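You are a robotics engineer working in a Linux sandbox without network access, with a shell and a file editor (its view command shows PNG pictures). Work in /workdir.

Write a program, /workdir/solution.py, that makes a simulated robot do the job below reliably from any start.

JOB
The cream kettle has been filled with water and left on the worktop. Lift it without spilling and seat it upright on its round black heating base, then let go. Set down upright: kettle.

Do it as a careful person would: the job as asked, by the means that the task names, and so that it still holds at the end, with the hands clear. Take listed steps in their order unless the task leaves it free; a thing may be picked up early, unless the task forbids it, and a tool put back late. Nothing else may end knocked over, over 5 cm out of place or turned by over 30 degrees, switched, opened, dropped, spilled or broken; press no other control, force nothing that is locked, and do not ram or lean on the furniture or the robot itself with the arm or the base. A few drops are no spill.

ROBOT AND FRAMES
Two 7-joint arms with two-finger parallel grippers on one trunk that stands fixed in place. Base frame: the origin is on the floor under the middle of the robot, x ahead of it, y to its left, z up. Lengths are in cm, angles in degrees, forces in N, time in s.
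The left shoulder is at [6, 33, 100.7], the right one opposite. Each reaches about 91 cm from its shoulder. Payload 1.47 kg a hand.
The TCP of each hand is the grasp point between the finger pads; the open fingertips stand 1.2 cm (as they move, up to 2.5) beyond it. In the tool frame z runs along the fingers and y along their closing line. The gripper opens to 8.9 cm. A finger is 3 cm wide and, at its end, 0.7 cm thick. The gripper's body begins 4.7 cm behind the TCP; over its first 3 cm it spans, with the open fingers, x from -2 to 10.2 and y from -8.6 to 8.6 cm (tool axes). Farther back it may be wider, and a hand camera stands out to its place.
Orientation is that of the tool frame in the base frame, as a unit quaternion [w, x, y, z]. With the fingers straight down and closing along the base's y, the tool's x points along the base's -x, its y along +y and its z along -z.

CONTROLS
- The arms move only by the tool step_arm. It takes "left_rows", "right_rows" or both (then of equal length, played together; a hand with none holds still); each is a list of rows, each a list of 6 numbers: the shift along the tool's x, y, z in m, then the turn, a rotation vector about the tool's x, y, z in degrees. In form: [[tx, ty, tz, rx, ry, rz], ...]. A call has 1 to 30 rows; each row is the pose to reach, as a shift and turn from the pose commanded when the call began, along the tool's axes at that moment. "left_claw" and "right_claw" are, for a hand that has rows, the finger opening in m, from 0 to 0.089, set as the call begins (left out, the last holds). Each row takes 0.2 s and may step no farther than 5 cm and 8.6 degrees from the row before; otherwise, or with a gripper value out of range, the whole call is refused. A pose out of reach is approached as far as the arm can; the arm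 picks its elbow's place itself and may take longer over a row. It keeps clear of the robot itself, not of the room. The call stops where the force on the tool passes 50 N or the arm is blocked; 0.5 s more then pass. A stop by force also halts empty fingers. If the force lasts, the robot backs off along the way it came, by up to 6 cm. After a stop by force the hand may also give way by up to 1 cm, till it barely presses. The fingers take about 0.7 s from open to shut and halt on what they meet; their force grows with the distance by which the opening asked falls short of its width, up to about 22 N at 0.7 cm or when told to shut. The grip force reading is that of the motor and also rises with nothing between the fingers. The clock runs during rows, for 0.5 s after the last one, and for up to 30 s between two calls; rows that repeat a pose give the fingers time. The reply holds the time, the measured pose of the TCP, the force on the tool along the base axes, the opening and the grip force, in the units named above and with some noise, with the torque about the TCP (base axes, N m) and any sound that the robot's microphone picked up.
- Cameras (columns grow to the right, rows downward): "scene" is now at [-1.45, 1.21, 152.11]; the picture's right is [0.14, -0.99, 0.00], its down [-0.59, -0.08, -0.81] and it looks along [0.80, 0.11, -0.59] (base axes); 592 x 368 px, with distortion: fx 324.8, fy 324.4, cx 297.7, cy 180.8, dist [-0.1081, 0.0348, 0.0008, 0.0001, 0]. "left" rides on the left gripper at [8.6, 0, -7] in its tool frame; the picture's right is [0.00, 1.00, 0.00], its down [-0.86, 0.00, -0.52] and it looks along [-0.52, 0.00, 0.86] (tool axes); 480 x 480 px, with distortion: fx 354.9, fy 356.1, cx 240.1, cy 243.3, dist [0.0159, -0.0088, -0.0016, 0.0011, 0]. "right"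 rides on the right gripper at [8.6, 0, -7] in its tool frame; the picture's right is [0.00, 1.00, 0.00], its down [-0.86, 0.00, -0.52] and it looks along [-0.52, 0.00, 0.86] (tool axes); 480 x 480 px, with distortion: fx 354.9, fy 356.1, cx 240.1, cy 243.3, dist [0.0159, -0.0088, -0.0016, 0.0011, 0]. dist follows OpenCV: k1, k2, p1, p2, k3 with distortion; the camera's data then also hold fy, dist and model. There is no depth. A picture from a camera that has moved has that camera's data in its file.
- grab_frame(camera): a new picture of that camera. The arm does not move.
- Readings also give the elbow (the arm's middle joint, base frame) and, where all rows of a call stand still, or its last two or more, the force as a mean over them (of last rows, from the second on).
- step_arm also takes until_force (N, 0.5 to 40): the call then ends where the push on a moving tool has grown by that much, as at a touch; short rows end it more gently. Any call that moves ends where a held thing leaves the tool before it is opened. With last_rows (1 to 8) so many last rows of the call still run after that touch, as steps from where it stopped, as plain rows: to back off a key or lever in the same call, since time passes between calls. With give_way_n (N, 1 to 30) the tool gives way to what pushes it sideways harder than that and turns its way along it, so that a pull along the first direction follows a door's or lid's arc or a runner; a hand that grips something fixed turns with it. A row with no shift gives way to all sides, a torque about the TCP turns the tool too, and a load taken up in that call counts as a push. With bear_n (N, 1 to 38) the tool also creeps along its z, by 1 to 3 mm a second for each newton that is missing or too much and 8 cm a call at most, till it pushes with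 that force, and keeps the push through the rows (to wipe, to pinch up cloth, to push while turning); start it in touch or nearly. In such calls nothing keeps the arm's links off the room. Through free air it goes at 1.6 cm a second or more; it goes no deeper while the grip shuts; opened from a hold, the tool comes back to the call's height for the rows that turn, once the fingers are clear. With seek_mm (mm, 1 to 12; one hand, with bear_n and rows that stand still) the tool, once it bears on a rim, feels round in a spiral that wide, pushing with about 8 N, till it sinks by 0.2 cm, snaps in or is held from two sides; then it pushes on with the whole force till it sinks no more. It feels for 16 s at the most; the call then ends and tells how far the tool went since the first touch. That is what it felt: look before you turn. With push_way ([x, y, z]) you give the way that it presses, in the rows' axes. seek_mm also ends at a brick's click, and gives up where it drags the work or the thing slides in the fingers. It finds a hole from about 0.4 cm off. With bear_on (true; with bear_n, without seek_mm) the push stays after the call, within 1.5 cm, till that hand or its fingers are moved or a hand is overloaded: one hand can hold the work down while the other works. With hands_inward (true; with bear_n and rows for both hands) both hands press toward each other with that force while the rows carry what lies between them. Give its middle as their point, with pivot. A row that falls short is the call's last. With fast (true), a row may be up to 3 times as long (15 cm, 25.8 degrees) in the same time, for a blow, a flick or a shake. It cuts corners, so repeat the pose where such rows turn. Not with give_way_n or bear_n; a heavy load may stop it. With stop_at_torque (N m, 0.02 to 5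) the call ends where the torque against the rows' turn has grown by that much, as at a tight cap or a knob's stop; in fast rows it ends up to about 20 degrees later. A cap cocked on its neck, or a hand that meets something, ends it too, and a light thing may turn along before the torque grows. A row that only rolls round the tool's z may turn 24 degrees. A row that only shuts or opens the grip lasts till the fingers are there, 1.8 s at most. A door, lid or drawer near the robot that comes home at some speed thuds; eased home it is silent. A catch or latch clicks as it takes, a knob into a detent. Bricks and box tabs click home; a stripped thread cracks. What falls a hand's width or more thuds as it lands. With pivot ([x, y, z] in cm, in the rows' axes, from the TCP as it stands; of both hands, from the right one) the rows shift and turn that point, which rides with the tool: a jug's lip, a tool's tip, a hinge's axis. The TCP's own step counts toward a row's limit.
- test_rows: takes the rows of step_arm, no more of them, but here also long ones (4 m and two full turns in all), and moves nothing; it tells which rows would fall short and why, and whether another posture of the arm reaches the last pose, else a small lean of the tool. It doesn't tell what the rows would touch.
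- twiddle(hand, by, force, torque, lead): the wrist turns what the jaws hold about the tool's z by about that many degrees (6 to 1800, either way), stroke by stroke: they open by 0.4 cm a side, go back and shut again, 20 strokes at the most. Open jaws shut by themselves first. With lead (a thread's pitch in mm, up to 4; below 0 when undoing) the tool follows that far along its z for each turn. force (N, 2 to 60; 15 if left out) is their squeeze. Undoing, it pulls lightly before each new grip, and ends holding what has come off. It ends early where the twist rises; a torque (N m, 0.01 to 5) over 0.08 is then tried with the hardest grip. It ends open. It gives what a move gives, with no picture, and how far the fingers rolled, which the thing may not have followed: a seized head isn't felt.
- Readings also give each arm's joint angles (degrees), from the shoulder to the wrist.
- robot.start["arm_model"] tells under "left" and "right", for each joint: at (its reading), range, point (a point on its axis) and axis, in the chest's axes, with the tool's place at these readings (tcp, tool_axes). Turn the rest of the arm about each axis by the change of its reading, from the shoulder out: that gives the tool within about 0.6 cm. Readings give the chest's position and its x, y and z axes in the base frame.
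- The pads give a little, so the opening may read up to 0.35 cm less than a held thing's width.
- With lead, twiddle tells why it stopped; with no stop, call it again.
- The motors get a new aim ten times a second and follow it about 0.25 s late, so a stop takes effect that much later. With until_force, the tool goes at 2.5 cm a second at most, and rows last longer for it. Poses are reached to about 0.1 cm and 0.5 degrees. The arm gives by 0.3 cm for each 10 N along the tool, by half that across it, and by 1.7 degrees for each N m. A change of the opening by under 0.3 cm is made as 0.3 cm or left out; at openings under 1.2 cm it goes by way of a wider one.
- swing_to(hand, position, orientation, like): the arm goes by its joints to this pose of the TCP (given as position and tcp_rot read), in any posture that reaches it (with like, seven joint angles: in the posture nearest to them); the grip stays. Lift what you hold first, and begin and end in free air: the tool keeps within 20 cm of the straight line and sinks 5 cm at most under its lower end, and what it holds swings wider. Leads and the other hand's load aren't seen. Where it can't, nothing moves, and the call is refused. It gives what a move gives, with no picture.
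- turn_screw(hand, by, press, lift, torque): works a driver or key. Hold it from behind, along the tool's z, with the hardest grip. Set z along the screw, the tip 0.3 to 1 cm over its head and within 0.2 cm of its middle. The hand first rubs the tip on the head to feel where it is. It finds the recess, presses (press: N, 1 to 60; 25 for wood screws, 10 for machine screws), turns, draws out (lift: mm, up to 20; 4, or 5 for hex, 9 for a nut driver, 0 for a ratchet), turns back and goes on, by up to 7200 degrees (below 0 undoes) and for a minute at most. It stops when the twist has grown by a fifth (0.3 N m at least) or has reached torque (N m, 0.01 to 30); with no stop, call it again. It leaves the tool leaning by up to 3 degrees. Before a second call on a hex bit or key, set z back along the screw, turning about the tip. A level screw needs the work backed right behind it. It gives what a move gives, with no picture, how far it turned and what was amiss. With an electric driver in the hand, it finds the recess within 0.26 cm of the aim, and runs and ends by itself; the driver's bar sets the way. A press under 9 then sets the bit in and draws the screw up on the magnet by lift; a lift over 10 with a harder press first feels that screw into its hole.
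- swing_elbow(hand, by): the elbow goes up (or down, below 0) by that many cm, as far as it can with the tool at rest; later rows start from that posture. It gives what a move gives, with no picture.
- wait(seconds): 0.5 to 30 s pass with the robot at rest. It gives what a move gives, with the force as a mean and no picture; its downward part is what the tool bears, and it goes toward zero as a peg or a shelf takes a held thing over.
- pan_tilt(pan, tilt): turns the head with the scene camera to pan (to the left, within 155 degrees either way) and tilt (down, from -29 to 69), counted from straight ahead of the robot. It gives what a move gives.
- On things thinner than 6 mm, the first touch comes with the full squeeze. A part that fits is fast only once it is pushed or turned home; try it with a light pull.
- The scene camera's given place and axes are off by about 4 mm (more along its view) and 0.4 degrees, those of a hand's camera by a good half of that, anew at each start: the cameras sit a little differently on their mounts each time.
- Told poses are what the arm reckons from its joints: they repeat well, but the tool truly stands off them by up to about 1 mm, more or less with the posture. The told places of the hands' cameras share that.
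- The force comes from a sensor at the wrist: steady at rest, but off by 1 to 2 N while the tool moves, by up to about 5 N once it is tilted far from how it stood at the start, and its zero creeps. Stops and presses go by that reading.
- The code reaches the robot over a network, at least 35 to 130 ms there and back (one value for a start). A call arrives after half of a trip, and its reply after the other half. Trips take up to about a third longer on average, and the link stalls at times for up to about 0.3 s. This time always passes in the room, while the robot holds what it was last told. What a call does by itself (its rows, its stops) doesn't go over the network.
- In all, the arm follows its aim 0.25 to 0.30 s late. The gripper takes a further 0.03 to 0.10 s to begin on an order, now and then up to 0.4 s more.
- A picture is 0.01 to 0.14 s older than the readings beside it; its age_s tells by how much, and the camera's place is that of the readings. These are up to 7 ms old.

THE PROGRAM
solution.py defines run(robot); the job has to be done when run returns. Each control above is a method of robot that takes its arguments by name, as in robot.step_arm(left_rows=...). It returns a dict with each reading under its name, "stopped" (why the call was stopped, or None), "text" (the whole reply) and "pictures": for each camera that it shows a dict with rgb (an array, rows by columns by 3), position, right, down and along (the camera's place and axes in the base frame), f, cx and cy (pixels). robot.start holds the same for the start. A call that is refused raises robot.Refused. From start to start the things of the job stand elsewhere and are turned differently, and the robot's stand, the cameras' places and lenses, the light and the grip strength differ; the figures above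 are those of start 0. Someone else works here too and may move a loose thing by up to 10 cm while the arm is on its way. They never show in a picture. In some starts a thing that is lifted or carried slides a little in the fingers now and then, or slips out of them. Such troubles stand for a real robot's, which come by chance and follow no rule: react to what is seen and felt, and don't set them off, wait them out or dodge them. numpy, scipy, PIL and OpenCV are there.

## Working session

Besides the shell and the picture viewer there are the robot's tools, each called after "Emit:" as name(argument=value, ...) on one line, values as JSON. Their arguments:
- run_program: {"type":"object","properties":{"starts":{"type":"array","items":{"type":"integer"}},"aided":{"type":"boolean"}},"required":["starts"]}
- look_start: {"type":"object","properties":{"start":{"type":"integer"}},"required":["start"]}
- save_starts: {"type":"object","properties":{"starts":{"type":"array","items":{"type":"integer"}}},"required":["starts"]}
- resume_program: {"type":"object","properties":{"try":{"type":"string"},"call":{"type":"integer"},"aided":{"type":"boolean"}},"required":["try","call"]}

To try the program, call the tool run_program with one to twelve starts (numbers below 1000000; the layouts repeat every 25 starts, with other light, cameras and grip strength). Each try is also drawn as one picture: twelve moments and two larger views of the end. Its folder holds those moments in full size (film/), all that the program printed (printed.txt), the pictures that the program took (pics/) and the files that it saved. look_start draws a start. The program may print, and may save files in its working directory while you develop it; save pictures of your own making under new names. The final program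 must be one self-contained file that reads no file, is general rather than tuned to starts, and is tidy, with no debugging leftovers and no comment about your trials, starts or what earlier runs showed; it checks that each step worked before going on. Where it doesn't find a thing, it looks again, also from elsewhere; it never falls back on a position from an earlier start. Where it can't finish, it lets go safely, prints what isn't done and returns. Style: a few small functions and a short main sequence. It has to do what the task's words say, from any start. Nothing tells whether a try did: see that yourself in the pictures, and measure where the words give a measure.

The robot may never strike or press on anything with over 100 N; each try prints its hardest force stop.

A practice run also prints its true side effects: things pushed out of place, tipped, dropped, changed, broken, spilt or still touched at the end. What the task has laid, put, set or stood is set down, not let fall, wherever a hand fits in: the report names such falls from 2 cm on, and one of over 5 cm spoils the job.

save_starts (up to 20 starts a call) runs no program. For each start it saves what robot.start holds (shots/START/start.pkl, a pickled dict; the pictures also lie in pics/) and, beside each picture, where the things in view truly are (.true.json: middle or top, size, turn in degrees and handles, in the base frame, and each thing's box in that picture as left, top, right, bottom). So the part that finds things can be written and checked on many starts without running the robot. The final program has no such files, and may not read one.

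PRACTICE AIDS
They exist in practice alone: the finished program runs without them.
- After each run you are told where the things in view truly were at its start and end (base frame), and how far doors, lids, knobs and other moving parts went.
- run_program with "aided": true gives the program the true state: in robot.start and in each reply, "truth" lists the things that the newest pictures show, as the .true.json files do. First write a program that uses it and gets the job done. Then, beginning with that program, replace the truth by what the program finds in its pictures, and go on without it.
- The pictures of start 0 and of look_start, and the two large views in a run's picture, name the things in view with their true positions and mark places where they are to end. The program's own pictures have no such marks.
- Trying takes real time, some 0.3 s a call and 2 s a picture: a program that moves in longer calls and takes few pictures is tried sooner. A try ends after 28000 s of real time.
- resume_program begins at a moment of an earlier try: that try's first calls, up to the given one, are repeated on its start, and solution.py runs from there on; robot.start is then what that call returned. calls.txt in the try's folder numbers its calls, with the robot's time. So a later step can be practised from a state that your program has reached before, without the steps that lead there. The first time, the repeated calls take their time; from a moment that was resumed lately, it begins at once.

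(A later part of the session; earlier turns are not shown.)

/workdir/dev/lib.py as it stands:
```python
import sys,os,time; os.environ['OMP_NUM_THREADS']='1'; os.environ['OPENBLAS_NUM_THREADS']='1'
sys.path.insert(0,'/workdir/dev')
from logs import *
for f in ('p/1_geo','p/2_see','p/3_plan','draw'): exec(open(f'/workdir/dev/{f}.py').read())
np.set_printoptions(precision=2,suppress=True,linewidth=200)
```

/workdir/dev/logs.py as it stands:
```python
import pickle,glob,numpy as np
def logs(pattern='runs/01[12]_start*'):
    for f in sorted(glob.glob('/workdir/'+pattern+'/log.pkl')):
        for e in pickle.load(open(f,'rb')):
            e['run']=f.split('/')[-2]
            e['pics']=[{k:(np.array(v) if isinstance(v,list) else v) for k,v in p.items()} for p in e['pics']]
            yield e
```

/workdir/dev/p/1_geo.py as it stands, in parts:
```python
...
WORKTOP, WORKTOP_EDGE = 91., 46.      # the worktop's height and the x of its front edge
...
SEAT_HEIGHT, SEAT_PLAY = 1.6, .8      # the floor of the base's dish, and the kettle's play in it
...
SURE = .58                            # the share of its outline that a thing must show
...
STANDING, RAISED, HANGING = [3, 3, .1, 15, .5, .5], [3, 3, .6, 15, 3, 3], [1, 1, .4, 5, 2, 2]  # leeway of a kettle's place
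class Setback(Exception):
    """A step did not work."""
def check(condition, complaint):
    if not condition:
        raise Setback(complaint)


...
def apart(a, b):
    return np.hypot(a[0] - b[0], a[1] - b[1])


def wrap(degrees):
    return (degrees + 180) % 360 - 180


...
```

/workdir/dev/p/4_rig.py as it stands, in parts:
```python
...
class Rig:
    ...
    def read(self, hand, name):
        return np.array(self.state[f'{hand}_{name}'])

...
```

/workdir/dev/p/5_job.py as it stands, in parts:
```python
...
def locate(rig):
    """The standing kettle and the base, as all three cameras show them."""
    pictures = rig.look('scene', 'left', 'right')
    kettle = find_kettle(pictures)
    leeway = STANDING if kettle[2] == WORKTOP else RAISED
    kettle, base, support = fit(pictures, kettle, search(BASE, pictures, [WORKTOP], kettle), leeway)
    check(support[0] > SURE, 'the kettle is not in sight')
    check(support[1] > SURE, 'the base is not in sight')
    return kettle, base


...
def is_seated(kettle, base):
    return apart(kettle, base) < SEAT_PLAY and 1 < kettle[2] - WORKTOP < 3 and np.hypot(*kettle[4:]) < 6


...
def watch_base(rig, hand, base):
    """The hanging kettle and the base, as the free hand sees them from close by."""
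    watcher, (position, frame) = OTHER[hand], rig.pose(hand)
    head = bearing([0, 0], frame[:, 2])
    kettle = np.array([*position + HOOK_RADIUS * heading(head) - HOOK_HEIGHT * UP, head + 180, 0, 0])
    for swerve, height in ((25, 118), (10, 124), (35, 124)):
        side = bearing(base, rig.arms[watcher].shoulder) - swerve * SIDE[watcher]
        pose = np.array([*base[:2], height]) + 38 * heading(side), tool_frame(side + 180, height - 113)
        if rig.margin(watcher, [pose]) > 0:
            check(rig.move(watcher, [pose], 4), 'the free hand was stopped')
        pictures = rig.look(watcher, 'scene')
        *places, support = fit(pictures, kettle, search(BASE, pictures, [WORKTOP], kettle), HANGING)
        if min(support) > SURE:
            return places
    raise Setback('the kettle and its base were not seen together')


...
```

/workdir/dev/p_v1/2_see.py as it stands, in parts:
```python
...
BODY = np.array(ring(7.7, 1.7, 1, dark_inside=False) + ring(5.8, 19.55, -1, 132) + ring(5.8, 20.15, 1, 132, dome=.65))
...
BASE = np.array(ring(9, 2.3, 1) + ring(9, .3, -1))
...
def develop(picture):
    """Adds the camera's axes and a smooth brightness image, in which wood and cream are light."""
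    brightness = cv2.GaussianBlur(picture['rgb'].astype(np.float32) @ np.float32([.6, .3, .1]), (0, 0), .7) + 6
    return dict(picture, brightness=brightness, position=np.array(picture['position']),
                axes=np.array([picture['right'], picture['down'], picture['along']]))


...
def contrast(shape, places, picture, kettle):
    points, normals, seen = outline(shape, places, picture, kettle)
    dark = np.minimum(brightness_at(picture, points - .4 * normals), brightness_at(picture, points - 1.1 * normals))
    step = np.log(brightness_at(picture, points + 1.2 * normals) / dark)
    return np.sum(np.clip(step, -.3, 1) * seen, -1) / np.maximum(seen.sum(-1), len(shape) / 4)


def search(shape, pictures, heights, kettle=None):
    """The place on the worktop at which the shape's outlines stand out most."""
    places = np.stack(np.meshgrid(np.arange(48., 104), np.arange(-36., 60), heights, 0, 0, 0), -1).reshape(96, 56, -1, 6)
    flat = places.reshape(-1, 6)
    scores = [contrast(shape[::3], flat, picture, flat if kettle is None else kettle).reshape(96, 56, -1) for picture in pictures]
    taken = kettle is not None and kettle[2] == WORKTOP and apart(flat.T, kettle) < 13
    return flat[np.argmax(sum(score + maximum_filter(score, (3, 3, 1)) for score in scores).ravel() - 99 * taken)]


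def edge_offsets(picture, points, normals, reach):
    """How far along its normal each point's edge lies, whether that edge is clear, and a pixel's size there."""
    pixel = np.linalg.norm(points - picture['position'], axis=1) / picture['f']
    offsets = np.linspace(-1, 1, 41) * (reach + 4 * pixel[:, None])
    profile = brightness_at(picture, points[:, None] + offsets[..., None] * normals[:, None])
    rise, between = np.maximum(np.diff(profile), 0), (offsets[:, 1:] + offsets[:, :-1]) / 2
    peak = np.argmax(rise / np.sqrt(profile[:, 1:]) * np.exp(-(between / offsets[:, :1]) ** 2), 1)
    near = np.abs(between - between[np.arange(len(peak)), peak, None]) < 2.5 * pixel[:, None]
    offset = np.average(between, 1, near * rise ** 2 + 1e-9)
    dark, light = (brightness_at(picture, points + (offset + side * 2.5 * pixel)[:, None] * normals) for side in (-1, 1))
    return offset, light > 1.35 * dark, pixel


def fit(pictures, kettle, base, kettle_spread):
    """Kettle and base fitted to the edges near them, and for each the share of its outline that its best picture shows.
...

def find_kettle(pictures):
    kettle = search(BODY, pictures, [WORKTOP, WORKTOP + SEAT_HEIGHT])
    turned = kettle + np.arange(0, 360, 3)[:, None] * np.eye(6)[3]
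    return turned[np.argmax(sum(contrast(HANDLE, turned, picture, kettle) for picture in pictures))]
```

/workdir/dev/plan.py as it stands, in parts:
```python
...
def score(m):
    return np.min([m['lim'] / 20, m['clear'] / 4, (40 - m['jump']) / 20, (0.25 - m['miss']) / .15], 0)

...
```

Emit:
run_program(starts=[137,144,133,128,132,138,130,135,125,142,143,129])

```text
start 137: the program ran to its end; ended at 78 s after 49 calls; force stops 0; side effects: none; picture: runs/021_start137/film.png
truly, at the start (base frame, cm): kettle middle [59.1, 23.6, 100.8], turned -116.0 degrees; kettle base middle [98.2, -0.4, 92.1], turned -133.0 degrees
truly, at the end (base frame, cm): kettle middle [95.5, -1.8, 102.4], turned -149.0 degrees; kettle base middle [98.2, -0.3, 92.1], turned -133.0 degrees; folded tea towel middle [88.0, 28.0, 91.8], turned -84.0 degrees; kettle switch middle [88.4, 5.2, 94.8], turned to 0.0 degrees (shut 0.0, open 14.0); washing-up liquid middle [99.0, 43.0, 102.2], turned -75.0 degrees; kettle lid middle [97.9, -0.4, 112.5], turned to -0.0 degrees (shut 0.0, open 82.0); kettle base plug middle [107.8, 10.0, 107.0], turned -90.0 degrees
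truly, parts that move: kettle lid turns from 0 (shut) to 82 (open) degrees: -0 at the start, -0 to -0 on the way, -0 at the end; kettle switch turns from 0 (shut) to 14 (open) degrees: -0 at the start, -0 to -0 on the way, 0 at the end
fault 12 ('aim', (-1.6, 0))
Done: the kettle stands on its base.

start 144: the program ran to its end; ended at 82 s after 50 calls; force stops 0; side effects: none; picture: runs/021_start144/film.png
truly, at the start (base frame, cm): kettle middle [63.4, 8.7, 100.8], turned -92.0 degrees; kettle base middle [98.2, -5.4, 92.1], turned 26.0 degrees; kettle lid middle [63.5, 11.5, 110.9], turned to -0.0 degrees (shut 0.0, open 82.0); kettle switch middle [53.7, 6.6, 93.2], turned to -0.0 degrees (shut 0.0, open 14.0)
truly, at the end (base frame, cm): kettle middle [95.7, -5.3, 102.4], turned -153.0 degrees; kettle base middle [98.4, -4.3, 92.1], turned 25.0 degrees
truly, parts that move: kettle lid turns from 0 (shut) to 82 (open) degrees: -0 at the start, -0 to -0 on the way, -0 at the end; kettle switch turns from 0 (shut) to 14 (open) degrees: -0 at the start, -0 to -0 on the way, 0 at the end
fault 19 ('aim', (0, 1.6))
Setback: the base is not in sight.
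Done: the kettle stands on its base.

start 133: the program ran to its end; ended at 80 s after 50 calls; force stops 0; side effects: none; picture: runs/021_start133/film.png
truly, at the start (base frame, cm): kettle middle [60.2, 15.1, 100.8], turned -86.0 degrees; kettle base middle [80.7, -7.8, 92.1], turned -94.0 degrees; kettle lid middle [60.1, 17.9, 110.9], turned to -0.0 degrees (shut 0.0, open 82.0); kettle switch middle [50.7, 12.1, 93.2], turned to -0.0 degrees (shut 0.0, open 14.0)
truly, at the end (base frame, cm): kettle middle [78.0, -9.6, 102.4], turned -141.0 degrees; kettle base middle [80.7, -7.8, 92.1], turned -95.0 degrees; kettle lid middle [80.2, -7.9, 112.5], turned to -0.0 degrees (shut 0.0, open 82.0); kettle switch middle [70.1, -3.6, 94.8], turned to 0.0 degrees (shut 0.0, open 14.0); folded tea towel middle [88.0, 28.0, 91.8], turned -84.0 degrees
truly, parts that move: kettle lid turns from 0 (shut) to 82 (open) degrees: -0 at the start, -0 to -0 on the way, -0 at the end; kettle switch turns from 0 (shut) to 14 (open) degrees: -0 at the start, -0 to -0 on the way, 0 at the end
fault 8 ('aim', (2.5, -1))
Done: the kettle stands on its base.

start 128: the program ran to its end; ended at 117 s after 68 calls; force stops 0; side effects: none; picture: runs/021_start128/film.png
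truly, at the start (base frame, cm): kettle middle [58.5, 23.5, 100.8], turned 38.0 degrees; kettle base middle [98.1, 4.6, 92.1], turned -108.0 degrees; kettle lid middle [56.2, 21.9, 110.9], turned to -0.0 degrees (shut 0.0, open 82.0); kettle switch middle [66.3, 17.4, 93.2], turned to -0.0 degrees (shut 0.0, open 14.0)
truly, at the end (base frame, cm): kettle middle [95.5, 6.7, 102.4], turned 151.0 degrees; kettle base middle [98.1, 4.7, 92.1], turned -107.0 degrees; kettle lid middle [97.9, 5.3, 112.5], turned to -0.0 degrees (shut 0.0, open 82.0)
truly, parts that move: kettle lid turns from 0 (shut) to 82 (open) degrees: -0 at the start, -0 to -0 on the way, -0 at the end; kettle switch turns from 0 (shut) to 14 (open) degrees: -0 at the start, -0 to -0 on the way, 0 at the end
fault 3 ('aim', (-1.2, -1.2))
Done: the kettle stands on its base.

start 132: the program ran to its end; ended at 115 s after 67 calls; force stops 0; side effects: none; picture: runs/021_start132/film.png
truly, at the start (base frame, cm): kettle middle [65.0, -13.9, 100.8], turned -101.0 degrees; kettle base middle [93.2, -21.5, 92.1], turned 0.0 degrees; kettle lid middle [65.6, -11.1, 110.9], turned to -0.0 degrees (shut 0.0, open 82.0); kettle switch middle [55.1, -14.4, 93.2], turned to -0.0 degrees (shut 0.0, open 14.0)
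truly, at the end (base frame, cm): kettle middle [90.8, -23.0, 102.4], turned -152.0 degrees; kettle base middle [93.2, -21.5, 92.1], turned 0.0 degrees; folded tea towel middle [93.0, 23.0, 91.8], turned -84.0 degrees; kettle lid middle [93.3, -21.8, 112.5], turned to -0.0 degrees (shut 0.0, open 82.0); kettle switch middle [84.2, -15.6, 94.8], turned to 0.0 degrees (shut 0.0, open 14.0); kettle base cord middle [101.2, -1.4, 95.6]; kettle base plug middle [112.8, 5.0, 107.0], turned -90.0 degrees
truly, parts that move: kettle lid turns from 0 (shut) to 82 (open) degrees: -0 at the start, -0 to -0 on the way, -0 at the end; kettle switch turns from 0 (shut) to 14 (open) degrees: -0 at the start, -0 to -0 on the way, 0 at the end
fault 7 ('drop', 2)
Setback: the kettle does not hang fast.
Done: the kettle stands on its base.

start 138: the program ran to its end; ended at 201 s after 103 calls; force stops 0; side effects: none; picture: runs/021_start138/film.png
truly, at the start (base frame, cm): kettle middle [61.8, 27.0, 100.8], turned 87.0 degrees; kettle base middle [86.2, -8.2, 92.1], turned -55.0 degrees; kettle lid middle [61.6, 24.2, 110.9], turned to -0.0 degrees (shut 0.0, open 82.0)
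truly, at the end (base frame, cm): kettle middle [84.3, -5.8, 102.4], turned 133.0 degrees; kettle base middle [86.2, -8.2, 92.1], turned -55.0 degrees; kettle lid middle [86.2, -7.9, 112.5], turned to -0.0 degrees (shut 0.0, open 82.0)
truly, parts that move: kettle lid turns from 0 (shut) to 82 (open) degrees: -0 at the start, -0 to -0 on the way, -0 at the end; kettle switch turns from 0 (shut) to 14 (open) degrees: -0 at the start, -0 to -0 on the way, 0 at the end
fault 13 ('drop', 5)
Setback: the kettle does not hang fast.
Done: the kettle stands on its base.

start 130: the program ran to its end; ended at 152 s after 73 calls; force stops 1, the hardest at 50 N; side effects: kettle was dropped, not set down; picture: runs/021_start130/film.png
truly, at the start (base frame, cm): kettle middle [60.5, 10.1, 100.8], turned -38.0 degrees; kettle base middle [98.2, -5.4, 92.1], turned 2.0 degrees; kettle lid middle [58.3, 11.8, 110.9], turned to -0.0 degrees (shut 0.0, open 82.0); kettle switch middle [56.5, 1.0, 93.2], turned to -0.0 degrees (shut 0.0, open 14.0)
truly, at the end (base frame, cm): kettle middle [84.2, -7.5, 102.0], turned -99.0 degrees; kettle base middle [98.8, -4.5, 92.1], turned -5.0 degrees
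truly, parts that move: kettle lid turns from 0 (shut) to 82 (open) degrees: -0 at the start, -0 to -0 on the way, -0 at the end; kettle switch turns from 0 (shut) to 14 (open) degrees: -0 at the start, -0 to -0 on the way, -0 at the end
fault 5 ('drop', 6)
Setback: the kettle does not hang fast.
Setback: no arm can turn the handle.
Setback: no arm can turn the handle.
Setback: no arm can turn the handle.
Setback: no arm can turn the handle.
Setback: no arm can turn the handle.
Setback: no arm can turn the handle.
Not done: the kettle is not seated on its base (no arm can turn the handle).

start 135: the program ran to its end; ended at 134 s after 73 calls; force stops 0; side effects: none; picture: runs/021_start135/film.png
truly, at the start (base frame, cm): kettle middle [59.3, 21.0, 100.8], turned -175.0 degrees; kettle base middle [98.2, 4.6, 92.1], turned 41.0 degrees; kettle lid middle [62.1, 21.2, 110.9], turned to -0.0 degrees (shut 0.0, open 82.0); kettle switch middle [56.0, 30.4, 93.2], turned to -0.0 degrees (shut 0.0, open 14.0)
truly, at the end (base frame, cm): kettle middle [95.6, 6.1, 102.4], turned 151.0 degrees; kettle base middle [98.2, 4.6, 92.1], turned 41.0 degrees; kettle lid middle [98.0, 4.7, 112.5], turned to -0.0 degrees (shut 0.0, open 82.0); kettle base cord middle [96.6, 15.5, 97.1]
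truly, parts that move: kettle lid turns from 0 (shut) to 82 (open) degrees: -0 at the start, -0 to -0 on the way, -0 at the end; kettle switch turns from 0 (shut) to 14 (open) degrees: -0 at the start, -0 to -0 on the way, 0 at the end
fault 10 ('kettle', (6, 6))
Setback: the kettle has moved.
Done: the kettle stands on its base.

start 125: the program ran to its end; ended at 81 s after 52 calls; force stops 0; side effects: none; picture: runs/021_start125/film.png
truly, at the start (base frame, cm): kettle middle [62.5, 33.0, 100.8], turned -117.0 degrees; kettle base middle [98.8, 0.8, 92.1], turned -85.0 degrees; kettle switch middle [52.8, 35.3, 93.2], turned to -0.0 degrees (shut 0.0, open 14.0); kettle lid middle [63.8, 35.5, 110.9], turned to -0.0 degrees (shut 0.0, open 82.0)
truly, at the end (base frame, cm): kettle middle [96.0, -1.1, 103.1], turned -149.0 degrees; kettle base middle [98.8, 0.8, 92.1], turned -85.0 degrees; folded tea towel middle [88.0, 28.0, 91.8], turned -84.0 degrees; kettle switch middle [88.9, 5.9, 95.5], turned to 0.0 degrees (shut 0.0, open 14.0); washing-up liquid middle [99.0, 43.0, 102.2], turned -75.0 degrees; kettle lid middle [98.4, 0.3, 113.2], turned to -0.0 degrees (shut 0.0, open 82.0); kettle base cord middle [97.1, 8.6, 97.7]; kettle base plug middle [107.8, 10.0, 107.0], turned -90.0 degrees
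truly, parts that move: kettle switch turns from 0 (shut) to 14 (open) degrees: -0 at the start, -0 to -0 on the way, 0 at the end; kettle lid turns from 0 (shut) to 82 (open) degrees: -0 at the start, -0 to -0 on the way, -0 at the end
fault 0 ('kettle', (-2, -3))
Setback: the kettle has moved.
Done: the kettle stands on its base.

start 142: the program ran to its end; ended at 116 s after 60 calls; force stops 0; side effects: none; picture: runs/021_start142/film.png
truly, at the start (base frame, cm): kettle middle [62.1, 3.7, 100.8], turned 13.0 degrees; kettle base middle [88.0, -12.9, 92.1], turned -4.0 degrees; kettle lid middle [59.3, 3.1, 110.9], turned to -0.0 degrees (shut 0.0, open 82.0)
truly, at the end (base frame, cm): kettle middle [86.3, -10.6, 102.4], turned 132.0 degrees; kettle base middle [88.0, -12.9, 92.1], turned -4.0 degrees; kettle lid middle [88.2, -12.7, 112.5], turned to -0.0 degrees (shut 0.0, open 82.0)
truly, parts that move: kettle lid turns from 0 (shut) to 82 (open) degrees: -0 at the start, -0 to -0 on the way, -0 at the end; kettle switch turns from 0 (shut) to 14 (open) degrees: -0 at the start, -0 to -0 on the way, 0 at the end
fault 17 ('base', (-7, 7))
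Done: the kettle stands on its base.

start 143: the program ran to its end; ended at 105 s after 61 calls; force stops 0; side effects: none; picture: runs/021_start143/film.png
truly, at the start (base frame, cm): kettle middle [58.3, 13.8, 100.8], turned -66.0 degrees; kettle base middle [98.2, -5.4, 92.1], turned -124.0 degrees; kettle lid middle [57.2, 16.4, 110.9], turned to -0.0 degrees (shut 0.0, open 82.0); kettle switch middle [50.5, 7.7, 93.2], turned to -0.0 degrees (shut 0.0, open 14.0)
truly, at the end (base frame, cm): kettle middle [96.2, -6.5, 102.4], turned -148.0 degrees; kettle base middle [98.5, -5.1, 92.1], turned -125.0 degrees; folded tea towel middle [88.0, 23.0, 91.8], turned -84.0 degrees; kettle switch middle [89.0, 0.4, 94.8], turned to 0.0 degrees (shut 0.0, open 14.0); kettle lid middle [98.6, -5.1, 112.5], turned to -0.0 degrees (shut 0.0, open 82.0); kettle base plug middle [107.8, 5.0, 107.0], turned -90.0 degrees; washing-up liquid middle [99.0, 38.0, 102.2], turned -75.0 degrees
truly, parts that move: kettle lid turns from 0 (shut) to 82 (open) degrees: -0 at the start, -0 to -0 on the way, -0 at the end; kettle switch turns from 0 (shut) to 14 (open) degrees: -0 at the start, -0 to -0 on the way, 0 at the end
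fault 18 ('base', (-3, -9))
Done: the kettle stands on its base.

start 129: the program ran to its end; ended at 112 s after 59 calls; force stops 0; side effects: none; picture: runs/021_start129/film.png
truly, at the start (base frame, cm): kettle middle [63.0, 14.3, 100.8], turned -160.0 degrees; kettle base middle [87.7, -16.7, 92.1], turned -84.0 degrees
truly, at the end (base frame, cm): kettle middle [85.1, -17.7, 102.4], turned -161.0 degrees; kettle base middle [87.7, -16.7, 92.1], turned -84.0 degrees; kettle lid middle [87.7, -16.9, 112.5], turned to -0.0 degrees (shut 0.0, open 82.0); kettle switch middle [79.6, -9.4, 94.8], turned to 0.0 degrees (shut 0.0, open 14.0); folded tea towel middle [93.0, 28.0, 91.8], turned -84.0 degrees; kettle base cord middle [104.9, -1.8, 95.9]; kettle base plug middle [112.8, 10.0, 107.0], turned -90.0 degrees
truly, parts that move: kettle lid turns from 0 (shut) to 82 (open) degrees: -0 at the start, -0 to -0 on the way, -0 at the end; kettle switch turns from 0 (shut) to 14 (open) degrees: -0 at the start, -0 to -0 on the way, 0 at the end
fault 4 ('base', (7, -7))
Done: the kettle stands on its base.
```

```bash
cd /workdir; python3 dev/brief.py 021; for s in 130 132 138; do echo == $s; grep -B4 -A12 "does not hang" runs/021_start$s/trace.txt | cut -c1-200; done
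```

```text
021_start125 L0 80.9s gap 1.28-1.32 | S k(64,36,243) b(99,1)[0.91, 1.0] P0.64r12 !!FAILED the kettle has moved S k(64,36,243) b(99,1)[0.92, 1.0] P0.65r12 !!STOP fetch/carry/reach_out/movestopped in row 8 (right hand): the arm was blocked; the comm seat[-0.26, -0.18, 2.34] t0 END[-0.26, -0.27, 2.29] t0
021_start128 L3 116.3s gap 1.24-1.32 | S k(56,22,38) b(98,4)[0.92, 1.0] P-infl-7 Tl75 S k(55,21,99) b(98,4)[0.85, 1.0] P0.84l-12 seat[-1.0, -2.01, 2.11] t3 seat[-0.0, 0.31, 1.65] t1 END[0.04, 0.42, 1.57] t0
021_start129 L4 111.3s gap 1.29-1.29 | S k(66,15,200) b(88,-17)[0.89, 0.9] P-113.91r7 Tl60 S k(65,15,266) b(88,-17)[0.93, 0.9] P0.97r12 seat[0.18, 0.27, 1.68] t1 END[0.2, -0.03, 1.59] t0
021_start130 L5 97.6s gap 1.29-4.49 | S k(58,12,322) b(98,-5)[0.88, 1.0] P-infr20 Tl-60 S k(56,12,278) b(98,-5)[0.88, 1.0] P0.83r12 !!STOP fetch/carry/holds_kettle/gripstopped in row 4 (right hand): the force on the tool passed  !!FAILED the kettle does not hang fast S k(87,-4,260) b(88,-5)[0.8, 0.6] P-infr20 S k(87,-4,260) b(88,-5)[0.8, 0.6] P-infr20 S k(87,-4,260) b(88,-5)[0.8, 0.6] P-infr20 S k(87,-4,260) b(88,-5)[0.8, 0.6] P-infr20 S k(87,-4,260) b(88,-5)[0.8, 0.6] P-infr20 S k(87,-4,260) b(88,-5)[0.8, 0.6] P-infr20
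021_start132 L7 114.0s gap 1.27-4.49 | S k(66,-11,260) b(93,-22)[0.79, 0.97] P0.98r12 !!FAILED the kettle does not hang fast S k(67,-12,267) b(93,-22)[0.83, 0.97] P0.97r20 !!REFUSED swing_to was refused: it found no way there; nothing moved seat[0.12, 0.04, 1.57] t1 END[0.12, -0.1, 1.63] t0
021_start133 L8 79.8s gap 1.25-1.28 | S k(60,19,274) b(81,-7)[0.89, 0.92] P0.97r20 seat[2.84, -1.01, 2.12] t2 seat[-0.33, 0.18, 1.67] t1 END[-0.37, 0.01, 1.55] t0
021_start135 L10 133.4s gap 1.27-1.27 | S k(62,22,186) b(98,5)[0.92, 0.98] P-132.28l-12 Tl-60 !!FAILED the kettle has moved S k(62,22,186) b(98,5)[0.92, 0.98] P-infl-7 Tl-75 S k(62,22,107) b(98,5)[0.87, 0.98] P0.80l-12 seat[0.15, -0.15, 1.77] t1 END[-0.01, -0.09, 1.58] t0
021_start137 L12 77.3s gap 1.27-1.32 | S k(60,26,244) b(98,-0)[0.9, 1.0] P0.70r12 seat[-1.5, -0.09, 2.19] t0 seat[-0.01, 0.15, 1.58] t1 END[-0.08, 0.1, 1.51] t0
021_start138 L13 200.2s gap 1.24-4.44 | S k(62,24,86) b(86,-8)[0.88, 0.95] P-infr20 Tl30 S k(61,24,110) b(86,-8)[0.9, 0.95] P0.99l-20 !!FAILED the kettle does not hang fast S k(71,-0,82) b(86,-8)[0.9, 0.8] P-infr20 Tl30 S k(70,-0,108) b(86,-9)[0.93, 0.88] P0.98l-20 seat[0.09, 0.0, 1.65] t1 END[0.1, 0.09, 1.65] t0
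021_start142 L17 115.4s gap 1.32-1.32 | S k(59,3,12) b(88,-13)[0.89, 0.93] P-infr20 Tl90 S k(58,2,88) b(88,-13)[0.88, 0.93] P0.99l-20 seat[0.13, -0.13, 1.84] t0 END[0.27, -0.04, 1.78] t0
021_start143 L18 104.8s gap 1.36-1.4 | S k(57,17,295) b(98,-5)[0.88, 1.0] P-infr20 Tl-30 S k(55,16,280) b(98,-5)[0.87, 1.0] P0.97r20 !!STOP fetch/carry/reach_out/movestopped in row 14 (right hand): the arm was blocked; the com seat[0.3, -0.04, 1.47] t0 END[0.23, 0.23, 1.53] t0
021_start144 L19 80.7s gap 1.28-1.28 | S k(63,12,269) b(98,-5)[0.87, 0.97] P0.85r12 seat[0.02, 0.57, 1.54] t1 END[-1.38, -31.73, 0.12] t0 !!FAILED the base is not in sight S k(98,-4,207) b(98,-4)[0.94, 0.89]
== 130
82.1 fetch/carry/move right p=[73.4, -6.9, 113.1] hd=56 F=[-0.6, -0.4, -13.5] load=14.2 gap=1.29 q=[34, 24, -30, 99, 127, 65, -127] fk=0.15 
84.3 fetch/carry/move right p=[79.1, -8.9, 114.0] hd=43 F=[-0.6, 0.2, -13.2] load=13.9 gap=1.29 q=[35, 29, -30, 90, 138, 50, -129] fk=0.13 
87.0 fetch/carry/move right p=[85.4, -10.9, 114.2] hd=29 F=[-0.5, 0.3, -13.3] load=14.0 gap=1.29 q=[35, 41, -33, 73, 152, 35, -133] fk=0.06 
88.4 fetch/carry/holds_kettle/grip right p=[85.3, -11.1, 115.4] hd=29 F=[-0.6, 0.4, 0.5] load=0.2 gap=4.49 q=[35, 40, -33, 72, 151, 35, -132] fk=0.11 stopped in row 4 (right hand): the force on the to
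   FAILED the kettle does not hang fast
91.1 fetch/let_go/grip right p=[85.3, -11.2, 114.6] hd=29 F=[-0.8, 0.3, 2.2] load=-1.5 gap=5.97 q=[35, 40, -33, 73, 152, 36, -133] fk=0.11 
93.0 fetch/let_go/shift/move right p=[77.5, -15.5, 113.4] hd=29 F=[-0.6, 0.2, 0.5] load=0.2 gap=5.97 q=[40, 22, -35, 101, 152, 44, -144] fk=0.11 
95.2 survey/survey/rise/shift/move right p=[63.1, -19.0, 130.0] hd=29 F=[-0.5, 0.3, 0.7] load=0.0 gap=5.97 q=[45, -16, -29, 111, 136, 18, -144] fk=0.10 
97.6 survey/survey/swing right p=[40.0, -38.0, 128.0] hd=51 F=[-0.2, 0.2, 0.6] load=0.1 gap=5.97 q=[-4, -44, -30, 131, 62, 77, -90] fk=0.03 
   SEE survey/survey/locate k [86.8, -4.2, 92.4, 260.0, 1.6, -12.1] b [88.1, -4.8, 91.1] sup [0.8, 0.6] off [-1.31, 0.58, 1.37]
   PLAN (-inf, 'right', np.int64(20))
   SEE survey/survey/locate k [86.8, -4.2, 92.4, 260.0, 1.6, -12.1] b [88.1, -4.8, 91.1] sup [0.8, 0.6] off [-1.29, 0.61, 1.35]
   PLAN (-inf, 'right', np.int64(20))
   SEE survey/survey/locate k [86.8, -4.2, 92.4, 260.0, 1.6, -12.1] b [88.1, -4.7, 91.1] sup [0.8, 0.6] off [-1.33, 0.54, 1.37]
   PLAN (-inf, 'right', np.int64(20))
   SEE survey/survey/locate k [86.8, -4.2, 92.4, 260.0, 1.6, -12.1] b [88.1, -4.8, 91.1] sup [0.8, 0.6] off [-1.33, 0.57, 1.37]
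   PLAN (-inf, 'right', np.int64(20))
== 132
36.6 fetch/hook/grip right p=[64.0, -19.7, 105.8] hd=79 F=[-0.5, 1.6, -0.7] load=0.6 gap=1.27 q=[-7, 26, -6, 104, 95, 97, -130] fk=0.04 
38.6 fetch/carry/move right p=[64.1, -19.9, 110.0] hd=79 F=[0.1, -0.2, -14.4] load=14.3 gap=1.27 q=[-7, 22, -6, 104, 96, 96, -126] fk=0.06 
40.7 fetch/carry/move right p=[66.7, -21.3, 110.2] hd=67 F=[0.1, -0.3, -14.5] load=14.4 gap=1.27 q=[-6, 19, -6, 108, 103, 86, -128] fk=0.05 
43.5 fetch/carry/holds_kettle/grip right p=[66.7, -21.4, 109.9] hd=68 F=[-0.6, 0.0, 0.0] load=-0.1 gap=4.49 q=[-6, 20, -6, 108, 103, 87, -128] fk=0.06 
   FAILED the kettle does not hang fast
46.0 fetch/let_go/grip right p=[66.7, -21.3, 110.2] hd=67 F=[0.6, -0.5, -0.9] load=0.8 gap=6.0 q=[-6, 19, -6, 109, 103, 86, -128] fk=0.06 
47.7 fetch/let_go/shift/move right p=[63.3, -29.5, 109.2] hd=67 F=[0.3, 0.1, -0.4] load=0.3 gap=6.0 q=[-14, 18, -10, 111, 97, 96, -129] fk=0.04 
49.9 survey/survey/rise/shift/move right p=[51.8, -30.2, 130.0] hd=67 F=[0.3, -0.1, -0.9] load=0.8 gap=6.0 q=[-16, -12, -13, 117, 92, 96, -104] fk=0.03 
51.5 survey/survey/swing right p=[39.9, -38.0, 128.0] hd=51 F=[0.3, -0.2, -0.6] load=0.5 gap=6.0 q=[-39, -34, -11, 129, 75, 98, -96] fk=0.07 
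   SEE survey/survey/locate k [67.2, -11.8, 91.0, 266.8, -0.0, -0.1] b [93.4, -21.5, 91.0] sup [0.83, 0.97] off [-26.2, 9.71, -0.03]
   PLAN (np.float64(0.973099471012205), 'right', np.int64(20))
REFUSED swing_to was refused: it found no way there; nothing moved
58.4 fetch/swing/move right p=[66.1, -32.6, 127.3] hd=87 F=[0.2, 0.0, -0.6] load=0.5 gap=6.0 q=[-24, 36, -1, 60, 94, 112, -95] fk=0.04 
60.7 fetch/grip right p=[66.1, -32.6, 127.0] hd=87 F=[0.2, -0.3, -0.4] load=0.3 gap=6.0 q=[-24, 36, -1, 61, 94, 112, -95] fk=0.04 
   SEE fetch/confirm k [67.3, -11.8, 91.0, 266.2, -0.1, -0.1] b [93.5, -21.6, 91.0] sup [0.93, 0.97] off [-26.21, 9.74, -0.04]
70.5 fetch/move right p=[66.1, -29.3, 106.0] hd=86 F=[0.2, -0.1, -0.6] load=0.5 gap=6.0 q=[-21, 40, -1, 82, 86, 108, -122] fk=0.06 
   SEE fetch/confirm k [67.3, -11.9, 91.0, 266.2, -0.2, -0.1] b [93.4, -21.5, 91.0] sup [0.81, 0.97] off [-26.09, 9.61, -0.08]
== 138
84.5 fetch/carry/move left p=[64.6, 19.8, 110.9] hd=-61 F=[0.2, 1.1, -14.2] load=14.0 gap=1.28 q=[16, 11, -25, 119, 111, 81, -130] fk=0.09 
86.7 fetch/carry/move left p=[68.1, 13.3, 113.0] hd=-57 F=[0.2, 1.0, -14.2] load=14.0 gap=1.28 q=[21, 12, -20, 113, 119, 68, -130] fk=0.06 
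88.9 fetch/carry/move left p=[71.7, 6.9, 114.1] hd=-52 F=[0.1, 0.9, -14.3] load=14.1 gap=1.28 q=[26, 17, -16, 104, 128, 55, -133] fk=0.08 
91.8 fetch/carry/holds_kettle/grip left p=[71.8, 7.0, 114.0] hd=-52 F=[0.2, 1.1, -0.4] load=0.2 gap=4.44 q=[26, 17, -16, 104, 129, 56, -134] fk=0.06 
   FAILED the kettle does not hang fast
93.4 fetch/let_go/grip left p=[71.8, 7.0, 114.0] hd=-52 F=[0.1, 1.0, -0.3] load=0.1 gap=5.96 q=[26, 17, -16, 104, 129, 56, -134] fk=0.05 
95.1 fetch/let_go/shift/move left p=[66.2, 14.0, 113.0] hd=-51 F=[-0.2, 1.0, -0.2] load=0.0 gap=5.96 q=[22, 6, -19, 120, 124, 63, -136] fk=0.08 
97.5 survey/survey/rise/shift/move left p=[54.2, 17.8, 130.0] hd=-51 F=[0.2, 1.0, -0.3] load=0.1 gap=5.96 q=[24, -27, -17, 127, 103, 45, -113] fk=0.07 
99.7 survey/survey/swing left p=[40.0, 58.1, 128.0] hd=-51 F=[0.4, 0.8, -0.4] load=0.2 gap=5.96 q=[34, -30, -82, 97, 52, 96, -93] fk=0.08 
   SEE survey/survey/locate k [71.1, -0.4, 91.0, 82.3, -0.0, -0.1] b [85.9, -8.5, 91.0] sup [0.9, 0.8] off [-14.8, 8.15, -0.04]
   PLAN (-inf, 'right', np.int64(20))
   TURN ('left', np.int64(30))
114.5 turn_handle/swing left p=[57.5, 17.0, 127.3] hd=-27 F=[0.3, 0.4, 0.2] load=-0.4 gap=5.96 q=[100, 23, -110, 80, 38, 82, 77] fk=0.08 
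116.0 turn_handle/grip left p=[57.6, 17.0, 127.3] hd=-27 F=[0.2, 0.5, 0.1] load=-0.3 gap=5.96 q=[100, 23, -110, 80, 38, 82, 76] fk=0.07 
123.3 turn_handle/move left p=[68.8, 11.1, 116.4] hd=-27 F=[0.2, 0.5, 0.0] load=-0.2 gap=5.96 q=[67, 34, -76, 73, 49, 70, 76] fk=0.04 
   SEE turn_handle/confirm k [71.2, -0.2, 91.0, 82.9, 0.0, -0.2] b [86.1, -8.3, 91.0] sup [0.93, 0.88] off [-14.9, 8.09, -0.02]
127.8 turn_handle/move left p=[72.5, 9.5, 109.4] hd=-27 F=[0.2, 0.4, 0.0] load=0.0 gap=5.96 q=[61, 41, -69, 73, 53, 63, 74] fk=0.08 
```

```bash
cd /workdir; for s in 144 137 133; do echo == $s; grep -A24 "SEE fetch/carry/watch_base" runs/021_start$s/trace.txt | cut -c1-190; done
```

```text
== 144
   SEE fetch/carry/watch_base/watch_base k [92.6, -6.4, 99.1, 208.4, 0.1, -0.4] b [97.8, -5.2, 90.9] sup [0.85, 0.93] off [-5.24, -1.21, 8.16]
54.5 fetch/carry/reach_out/move right p=[90.5, -8.2, 109.1] hd=29 F=[0.2, 0.3, -13.1] load=13.3 gap=1.28 q=[28, 58, -29, 48, 152, 28, -129] fk=0.05 
58.4 fetch/seat/set_down/shift/move right p=[90.4, -8.0, 107.4] hd=29 F=[0.0, -0.9, -4.6] load=4.8 gap=1.28 q=[28, 59, -28, 51, 157, 32, -134] fk=0.03 stopped in row 16 (right hand): the for
59.2 fetch/seat/set_down/shift/move right p=[90.4, -8.0, 107.4] hd=29 F=[-0.7, -1.9, -1.8] load=2.0 gap=1.28 q=[28, 59, -28, 51, 157, 32, -134] fk=0.11 
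   SEE fetch/seat/locate k [98.2, -3.4, 92.5, 208.6, 0.3, -0.9] b [98.2, -4.0, 91.0] sup [0.84, 0.76] off [0.02, 0.57, 1.54]
65.0 fetch/let_go/grip right p=[90.4, -8.0, 106.8] hd=29 F=[0.0, 0.3, 0.4] load=-0.2 gap=5.95 q=[28, 59, -28, 52, 157, 33, -135] fk=0.04 
66.8 fetch/let_go/shift/move right p=[82.6, -12.2, 105.5] hd=29 F=[0.3, 0.4, 0.5] load=-0.3 gap=5.95 q=[34, 38, -28, 89, 159, 48, -146] fk=0.10 
69.5 fetch/rise/shift/move right p=[67.3, -16.3, 130.0] hd=29 F=[0.4, 0.4, 0.2] load=0.0 gap=5.95 q=[42, -5, -27, 103, 135, 20, -139] fk=0.03 
   SEE locate k [98.5, -3.8, 91.1, 207.1, 0.0, 0.3] b [99.9, 27.9, 91.0] sup [0.92, 0.28] off [-1.38, -31.73, 0.12]
   FAILED the base is not in sight
74.6 survey/survey/rise/shift/move left p=[59.0, 24.9, 129.9] hd=-48 F=[-0.8, -0.7, -0.3] load=0.3 gap=8.9 q=[29, -21, -29, 116, 80, 45, -96] fk=0.07 
76.4 survey/survey/rise/shift/move right p=[55.1, -19.7, 129.9] hd=29 F=[-0.1, 0.0, 0.1] load=0.1 gap=5.95 q=[40, -31, -20, 123, 140, 12, -151] fk=0.08 
78.4 survey/survey/swing left p=[40.1, 58.0, 128.0] hd=-51 F=[-0.5, -0.8, -0.4] load=0.4 gap=8.9 q=[32, -23, -85, 97, 58, 101, -96] fk=0.05 
80.7 survey/survey/swing right p=[39.9, -38.0, 128.0] hd=51 F=[-0.3, 0.1, 0.3] load=-0.1 gap=5.95 q=[-15, -40, -25, 130, 67, 84, -93] fk=0.03 
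   SEE survey/survey/locate k [98.0, -3.8, 92.5, 207.3, -0.1, -0.3] b [97.9, -4.1, 91.0] sup [0.94, 0.89] off [0.04, 0.34, 1.51]
== 137
   SEE fetch/carry/watch_base/watch_base k [92.9, -2.5, 99.0, 212.0, -0.3, -0.2] b [98.1, -0.5, 91.0] sup [0.85, 0.83] off [-5.25, -2.02, 7.98]
54.6 fetch/carry/reach_out/move right p=[89.0, -5.0, 109.9] hd=31 F=[0.8, -0.7, -14.7] load=14.3 gap=1.27 q=[32, 57, -31, 51, 153, 30, -128] fk=0.09 
58.0 fetch/seat/set_down/shift/move right p=[88.9, -5.0, 108.1] hd=31 F=[0.8, -2.2, -5.8] load=5.4 gap=1.27 q=[32, 57, -31, 54, 156, 33, -132] fk=0.06 stopped in row 14 (right hand): the for
58.8 fetch/seat/set_down/shift/move right p=[88.9, -5.0, 108.1] hd=32 F=[0.4, -3.1, -2.2] load=1.8 gap=1.27 q=[32, 57, -31, 54, 157, 33, -132] fk=0.07 
   SEE fetch/seat/locate k [96.7, -0.4, 93.2, 211.4, -0.2, -0.4] b [98.2, -0.4, 91.0] sup [0.89, 0.84] off [-1.5, -0.09, 2.19]
62.7 fetch/seat/shift/move right p=[89.0, -5.0, 108.3] hd=31 F=[0.6, -0.8, -14.2] load=13.8 gap=1.27 q=[32, 57, -31, 53, 155, 32, -130] fk=0.10 
64.1 fetch/seat/reach_out/move right p=[90.5, -4.8, 107.6] hd=31 F=[0.4, -0.8, -11.8] load=11.4 gap=1.27 q=[29, 64, -31, 42, 154, 28, -126] fk=0.09 
66.5 fetch/seat/set_down/shift/move right p=[90.4, -4.9, 107.4] hd=31 F=[1.4, -2.0, -5.7] load=5.3 gap=1.27 q=[30, 63, -30, 44, 156, 30, -130] fk=0.08 stopped in row 9 (right hand): the forc
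67.3 fetch/seat/set_down/shift/move right p=[90.4, -4.8, 107.4] hd=32 F=[0.0, -3.0, -3.0] load=2.6 gap=1.27 q=[29, 63, -30, 44, 156, 30, -129] fk=0.10 
   SEE fetch/seat/locate k [98.3, -0.2, 92.6, 211.7, 0.1, -0.7] b [98.3, -0.4, 91.0] sup [0.87, 0.83] off [-0.01, 0.15, 1.58]
71.9 fetch/let_go/grip right p=[90.4, -4.7, 107.6] hd=32 F=[-1.5, -0.9, 0.4] load=-0.8 gap=6.0 q=[29, 63, -30, 44, 156, 30, -129] fk=0.04 
74.5 fetch/let_go/shift/move right p=[83.0, -9.6, 105.4] hd=32 F=[0.8, -0.8, -0.7] load=0.3 gap=6.0 q=[36, 41, -31, 85, 158, 47, -142] fk=0.04 
77.3 fetch/rise/shift/move right p=[67.4, -14.3, 130.0] hd=32 F=[0.8, -0.6, -0.4] load=0.0 gap=6.0 q=[46, -4, -29, 102, 133, 21, -136] fk=0.03 
   SEE locate k [98.0, -0.4, 92.5, 211.3, -0.1, -0.1] b [98.1, -0.5, 91.0] sup [0.92, 0.95] off [-0.08, 0.1, 1.51]
== 133
   SEE fetch/carry/watch_base/watch_base k [75.9, -8.5, 99.2, 219.5, -0.3, -0.2] b [80.6, -7.2, 91.0] sup [0.82, 0.85] off [-4.68, -1.24, 8.18]
54.5 fetch/carry/reach_out/move right p=[76.1, -14.4, 110.5] hd=39 F=[-0.4, 0.6, -12.9] load=13.8 gap=1.28 q=[13, 21, -7, 103, 138, 51, -144] fk=0.13 
58.0 fetch/seat/set_down/shift/move right p=[76.2, -14.3, 107.9] hd=39 F=[-2.9, 0.2, -6.2] load=7.1 gap=1.28 q=[13, 23, -7, 104, 140, 55, -148] fk=0.06 stopped in row 14 (right hand): the fo
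58.9 fetch/seat/set_down/shift/move right p=[76.1, -14.3, 107.9] hd=39 F=[-3.3, 0.3, -3.2] load=4.1 gap=1.28 q=[13, 23, -7, 104, 140, 56, -148] fk=0.12 
59.8 fetch/seat/set_down/shift/move right p=[76.2, -14.3, 107.9] hd=39 F=[-4.6, -0.3, -1.7] load=2.6 gap=1.28 q=[13, 23, -7, 104, 140, 56, -148] fk=0.05 
   SEE fetch/seat/locate k [83.7, -8.4, 93.1, 218.9, -0.7, -2.0] b [80.8, -7.4, 91.0] sup [0.82, 0.97] off [2.84, -1.01, 2.12]
64.3 fetch/seat/shift/move right p=[76.2, -14.3, 108.3] hd=39 F=[-0.5, 0.5, -12.5] load=13.4 gap=1.28 q=[13, 22, -7, 104, 139, 53, -146] fk=0.10 
66.4 fetch/seat/reach_out/move right p=[73.4, -13.3, 108.2] hd=39 F=[-0.1, 0.7, -13.1] load=14.0 gap=1.28 q=[14, 18, -6, 110, 141, 53, -149] fk=0.20 
68.6 fetch/seat/set_down/shift/move right p=[73.4, -13.4, 107.5] hd=39 F=[-0.4, -0.8, -4.4] load=5.3 gap=1.28 q=[14, 19, -6, 111, 142, 55, -150] fk=0.07 stopped in row 8 (right hand): the fo
69.5 fetch/seat/set_down/shift/move right p=[73.4, -13.4, 107.5] hd=39 F=[-0.3, -1.6, -1.6] load=2.5 gap=1.25 q=[14, 19, -6, 111, 142, 55, -150] fk=0.14 
   SEE fetch/seat/locate k [80.5, -7.2, 92.7, 219.2, 0.3, -0.5] b [80.8, -7.4, 91.0] sup [0.83, 0.87] off [-0.33, 0.18, 1.67]
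75.5 fetch/let_go/grip right p=[73.3, -13.4, 106.9] hd=39 F=[-0.3, 0.9, 0.6] load=0.3 gap=5.95 q=[14, 19, -6, 111, 142, 56, -151] fk=0.13 
77.2 fetch/let_go/shift/move right p=[66.4, -18.9, 105.7] hd=39 F=[-0.2, 0.5, 0.4] load=0.5 gap=5.95 q=[10, 8, -9, 129, 138, 64, -152] fk=0.05 
79.8 fetch/rise/shift/move right p=[54.3, -21.6, 130.0] hd=39 F=[-0.3, 0.7, 0.5] load=0.4 gap=5.95 q=[10, -31, -5, 130, 113, 37, -117] fk=0.05 
   SEE locate k [80.3, -7.3, 92.6, 219.0, 0.0, 0.1] b [80.7, -7.4, 91.0] sup [0.93, 0.82] off [-0.37, 0.01, 1.55]
```

View /workdir/runs/021_start130/film.png

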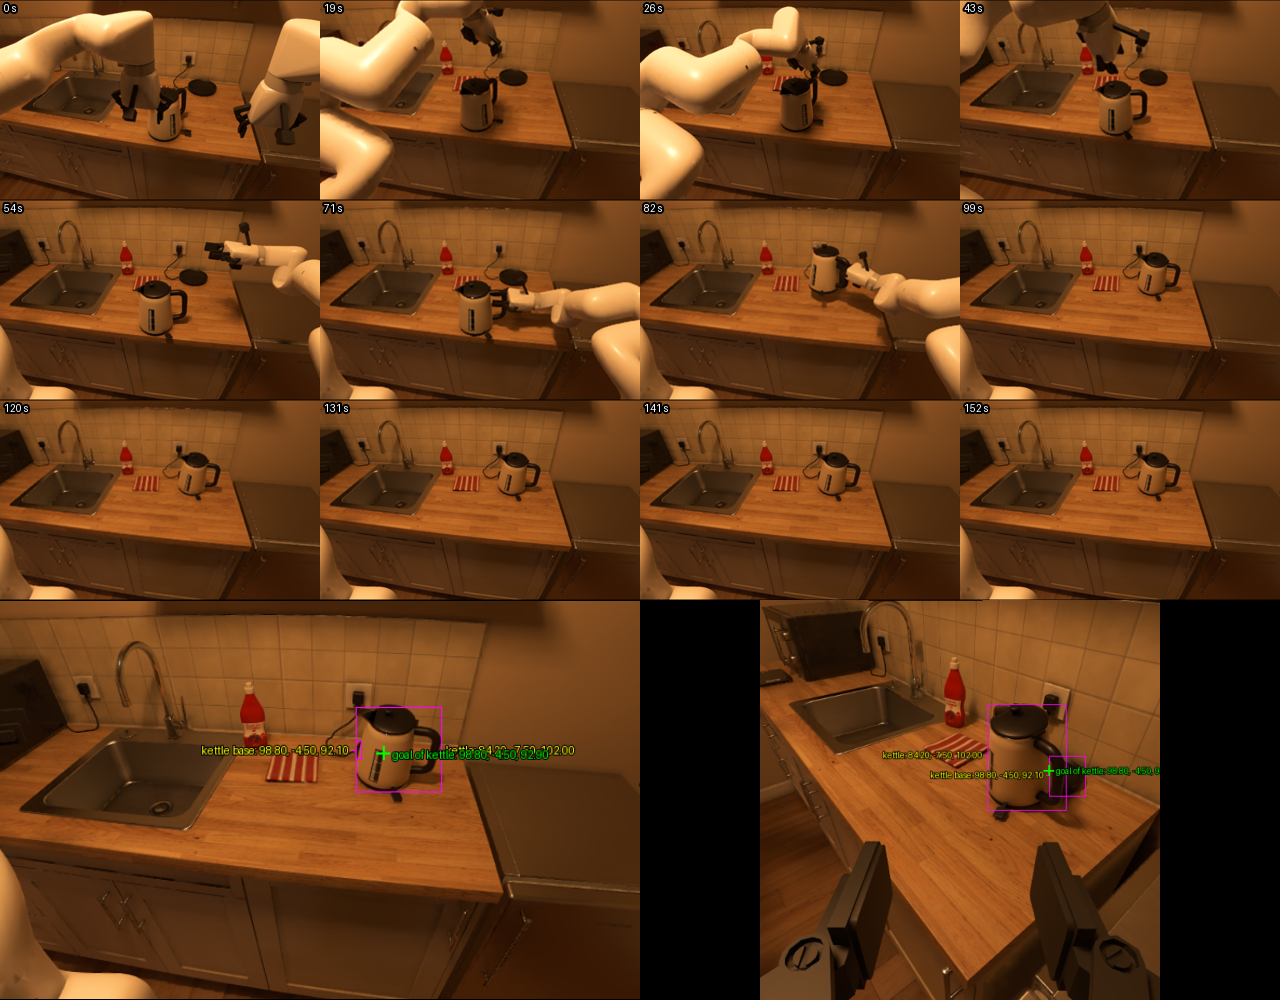

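```bash
cd /workdir; python3 - <<'E'
def sub(f,a,b):
    s=open(f).read(); assert s.count(a)==1,(f,a,s.count(a)); open(f,'w').write(s.replace(a,b))
f='dev/p/2_see.py'
s=open(f).read(); a=s.index('def search('); b=s.index('def edge_offsets')
s=s[:a]+'''def search(shape, pictures, height, kettle=None):
    """The place over the worktop at which the shape's outlines stand out most; not where a kettle is in the way."""
    grid = np.stack(np.meshgrid(np.arange(48., 106), np.arange(-36., 60), height, 0, 0, 0), -1)
    places = grid.reshape(-1, 6)
    scores = [contrast(shape[::3], places, picture, places if kettle is None else kettle) for picture in pictures]
    total = sum(score + maximum_filter(score.reshape(grid.shape[:2]), 3).ravel() for score in scores)
    if kettle is not None and kettle[2] == WORKTOP:
        total[apart(places.T, kettle) < 13] = -np.inf
    return places[np.argmax(total)]


'''+s[b:]
open(f,'w').write(s)
sub(f,"""def find_kettle(pictures):
    kettle = search(BODY, pictures, [WORKTOP, WORKTOP + SEAT_HEIGHT])
""","""def find_kettle(pictures, height):
    kettle = search(BODY, pictures, height)
""")
f='dev/p/5_job.py'
sub(f,"""    kettle = find_kettle(pictures)
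    leeway = STANDING if kettle[2] == WORKTOP else RAISED
    kettle, base, support = fit(pictures, kettle, search(BASE, pictures, [WORKTOP], kettle), leeway)
    check(support[0] > SURE, 'the kettle is not in sight')
    check(support[1] > SURE, 'the base is not in sight')
    return kettle, base
""","""    for height, leeway in ((WORKTOP, STANDING), (WORKTOP + SEAT_HEIGHT, RAISED)):
        kettle = find_kettle(pictures, height)
        *places, support = fit(pictures, kettle, search(BASE, pictures, WORKTOP, kettle), leeway)
        if min(support) > SURE:
            return places
    raise Setback('the kettle and its base are not both in sight')
""")
sub(f,"search(BASE, pictures, [WORKTOP], kettle), HANGING","search(BASE, pictures, WORKTOP, kettle), HANGING")
sub(f,"np.hypot(*kettle[4:]) < 6","np.hypot(*kettle[4:]) < 8")
E
cat > /tmp/t.py <<'E'
import sys; sys.path.insert(0,'/workdir/dev')
from lib import *
from multiprocessing import Pool
def job(d):
    out=[]
    for e in logs(d):
        if not e['tag'].endswith('locate') or 'confirm' in e['tag']: continue
        P=[develop(p) for p in e['pics']]; r=[]
        for h,lw in ((WORKTOP,STANDING),(WORKTOP+SEAT_HEIGHT,RAISED)):
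            k=find_kettle(P,h); k,b,s=fit(P,k,search(BASE,P,WORKTOP,k),lw); r.append((k,b,s))
        out.append((e['run'],e['tag'],e['found'],r))
    return out
D=[d[9:] for d in sorted(glob.glob('/workdir/runs/01[6-9]*')+glob.glob('/workdir/runs/02*'))]
R=sum(Pool(os.cpu_count()).map(job,D),[]); pickle.dump(R,open('/tmp/R.pkl','wb'))
for name,sel in (('worktop',[x for x in R if 'survey' in x[1] and x[2][0][2]<91.8]),('raised',[x for x in R if not('survey' in x[1] and x[2][0][2]<91.8)])):
    print(name,len(sel))
    for h in (0,1):
        S=np.array([x[3][h][2] for x in sel]); print(' hyp',h,'kettle',np.percentile(S[:,0],[0,5,50,95,100]),'base',np.percentile(S[:,1],[0,5,50,95,100]))
    for x in sel:
        r=next((r for r in x[3] if min(r[2])>SURE),None)
        if r is None or apart(r[0],x[2][0])>.3 or apart(r[1],x[2][1])>.3 or abs(wrap(r[0][3]-x[2][0][3]))>3: print('  diff',x[0],x[1],x[2],r)
E
nproc; time python3 /tmp/t.py
```

```text
2
Still running in the background as job /tmp/bash_jobs.1000/95d387018e87 (pid 4848).
```

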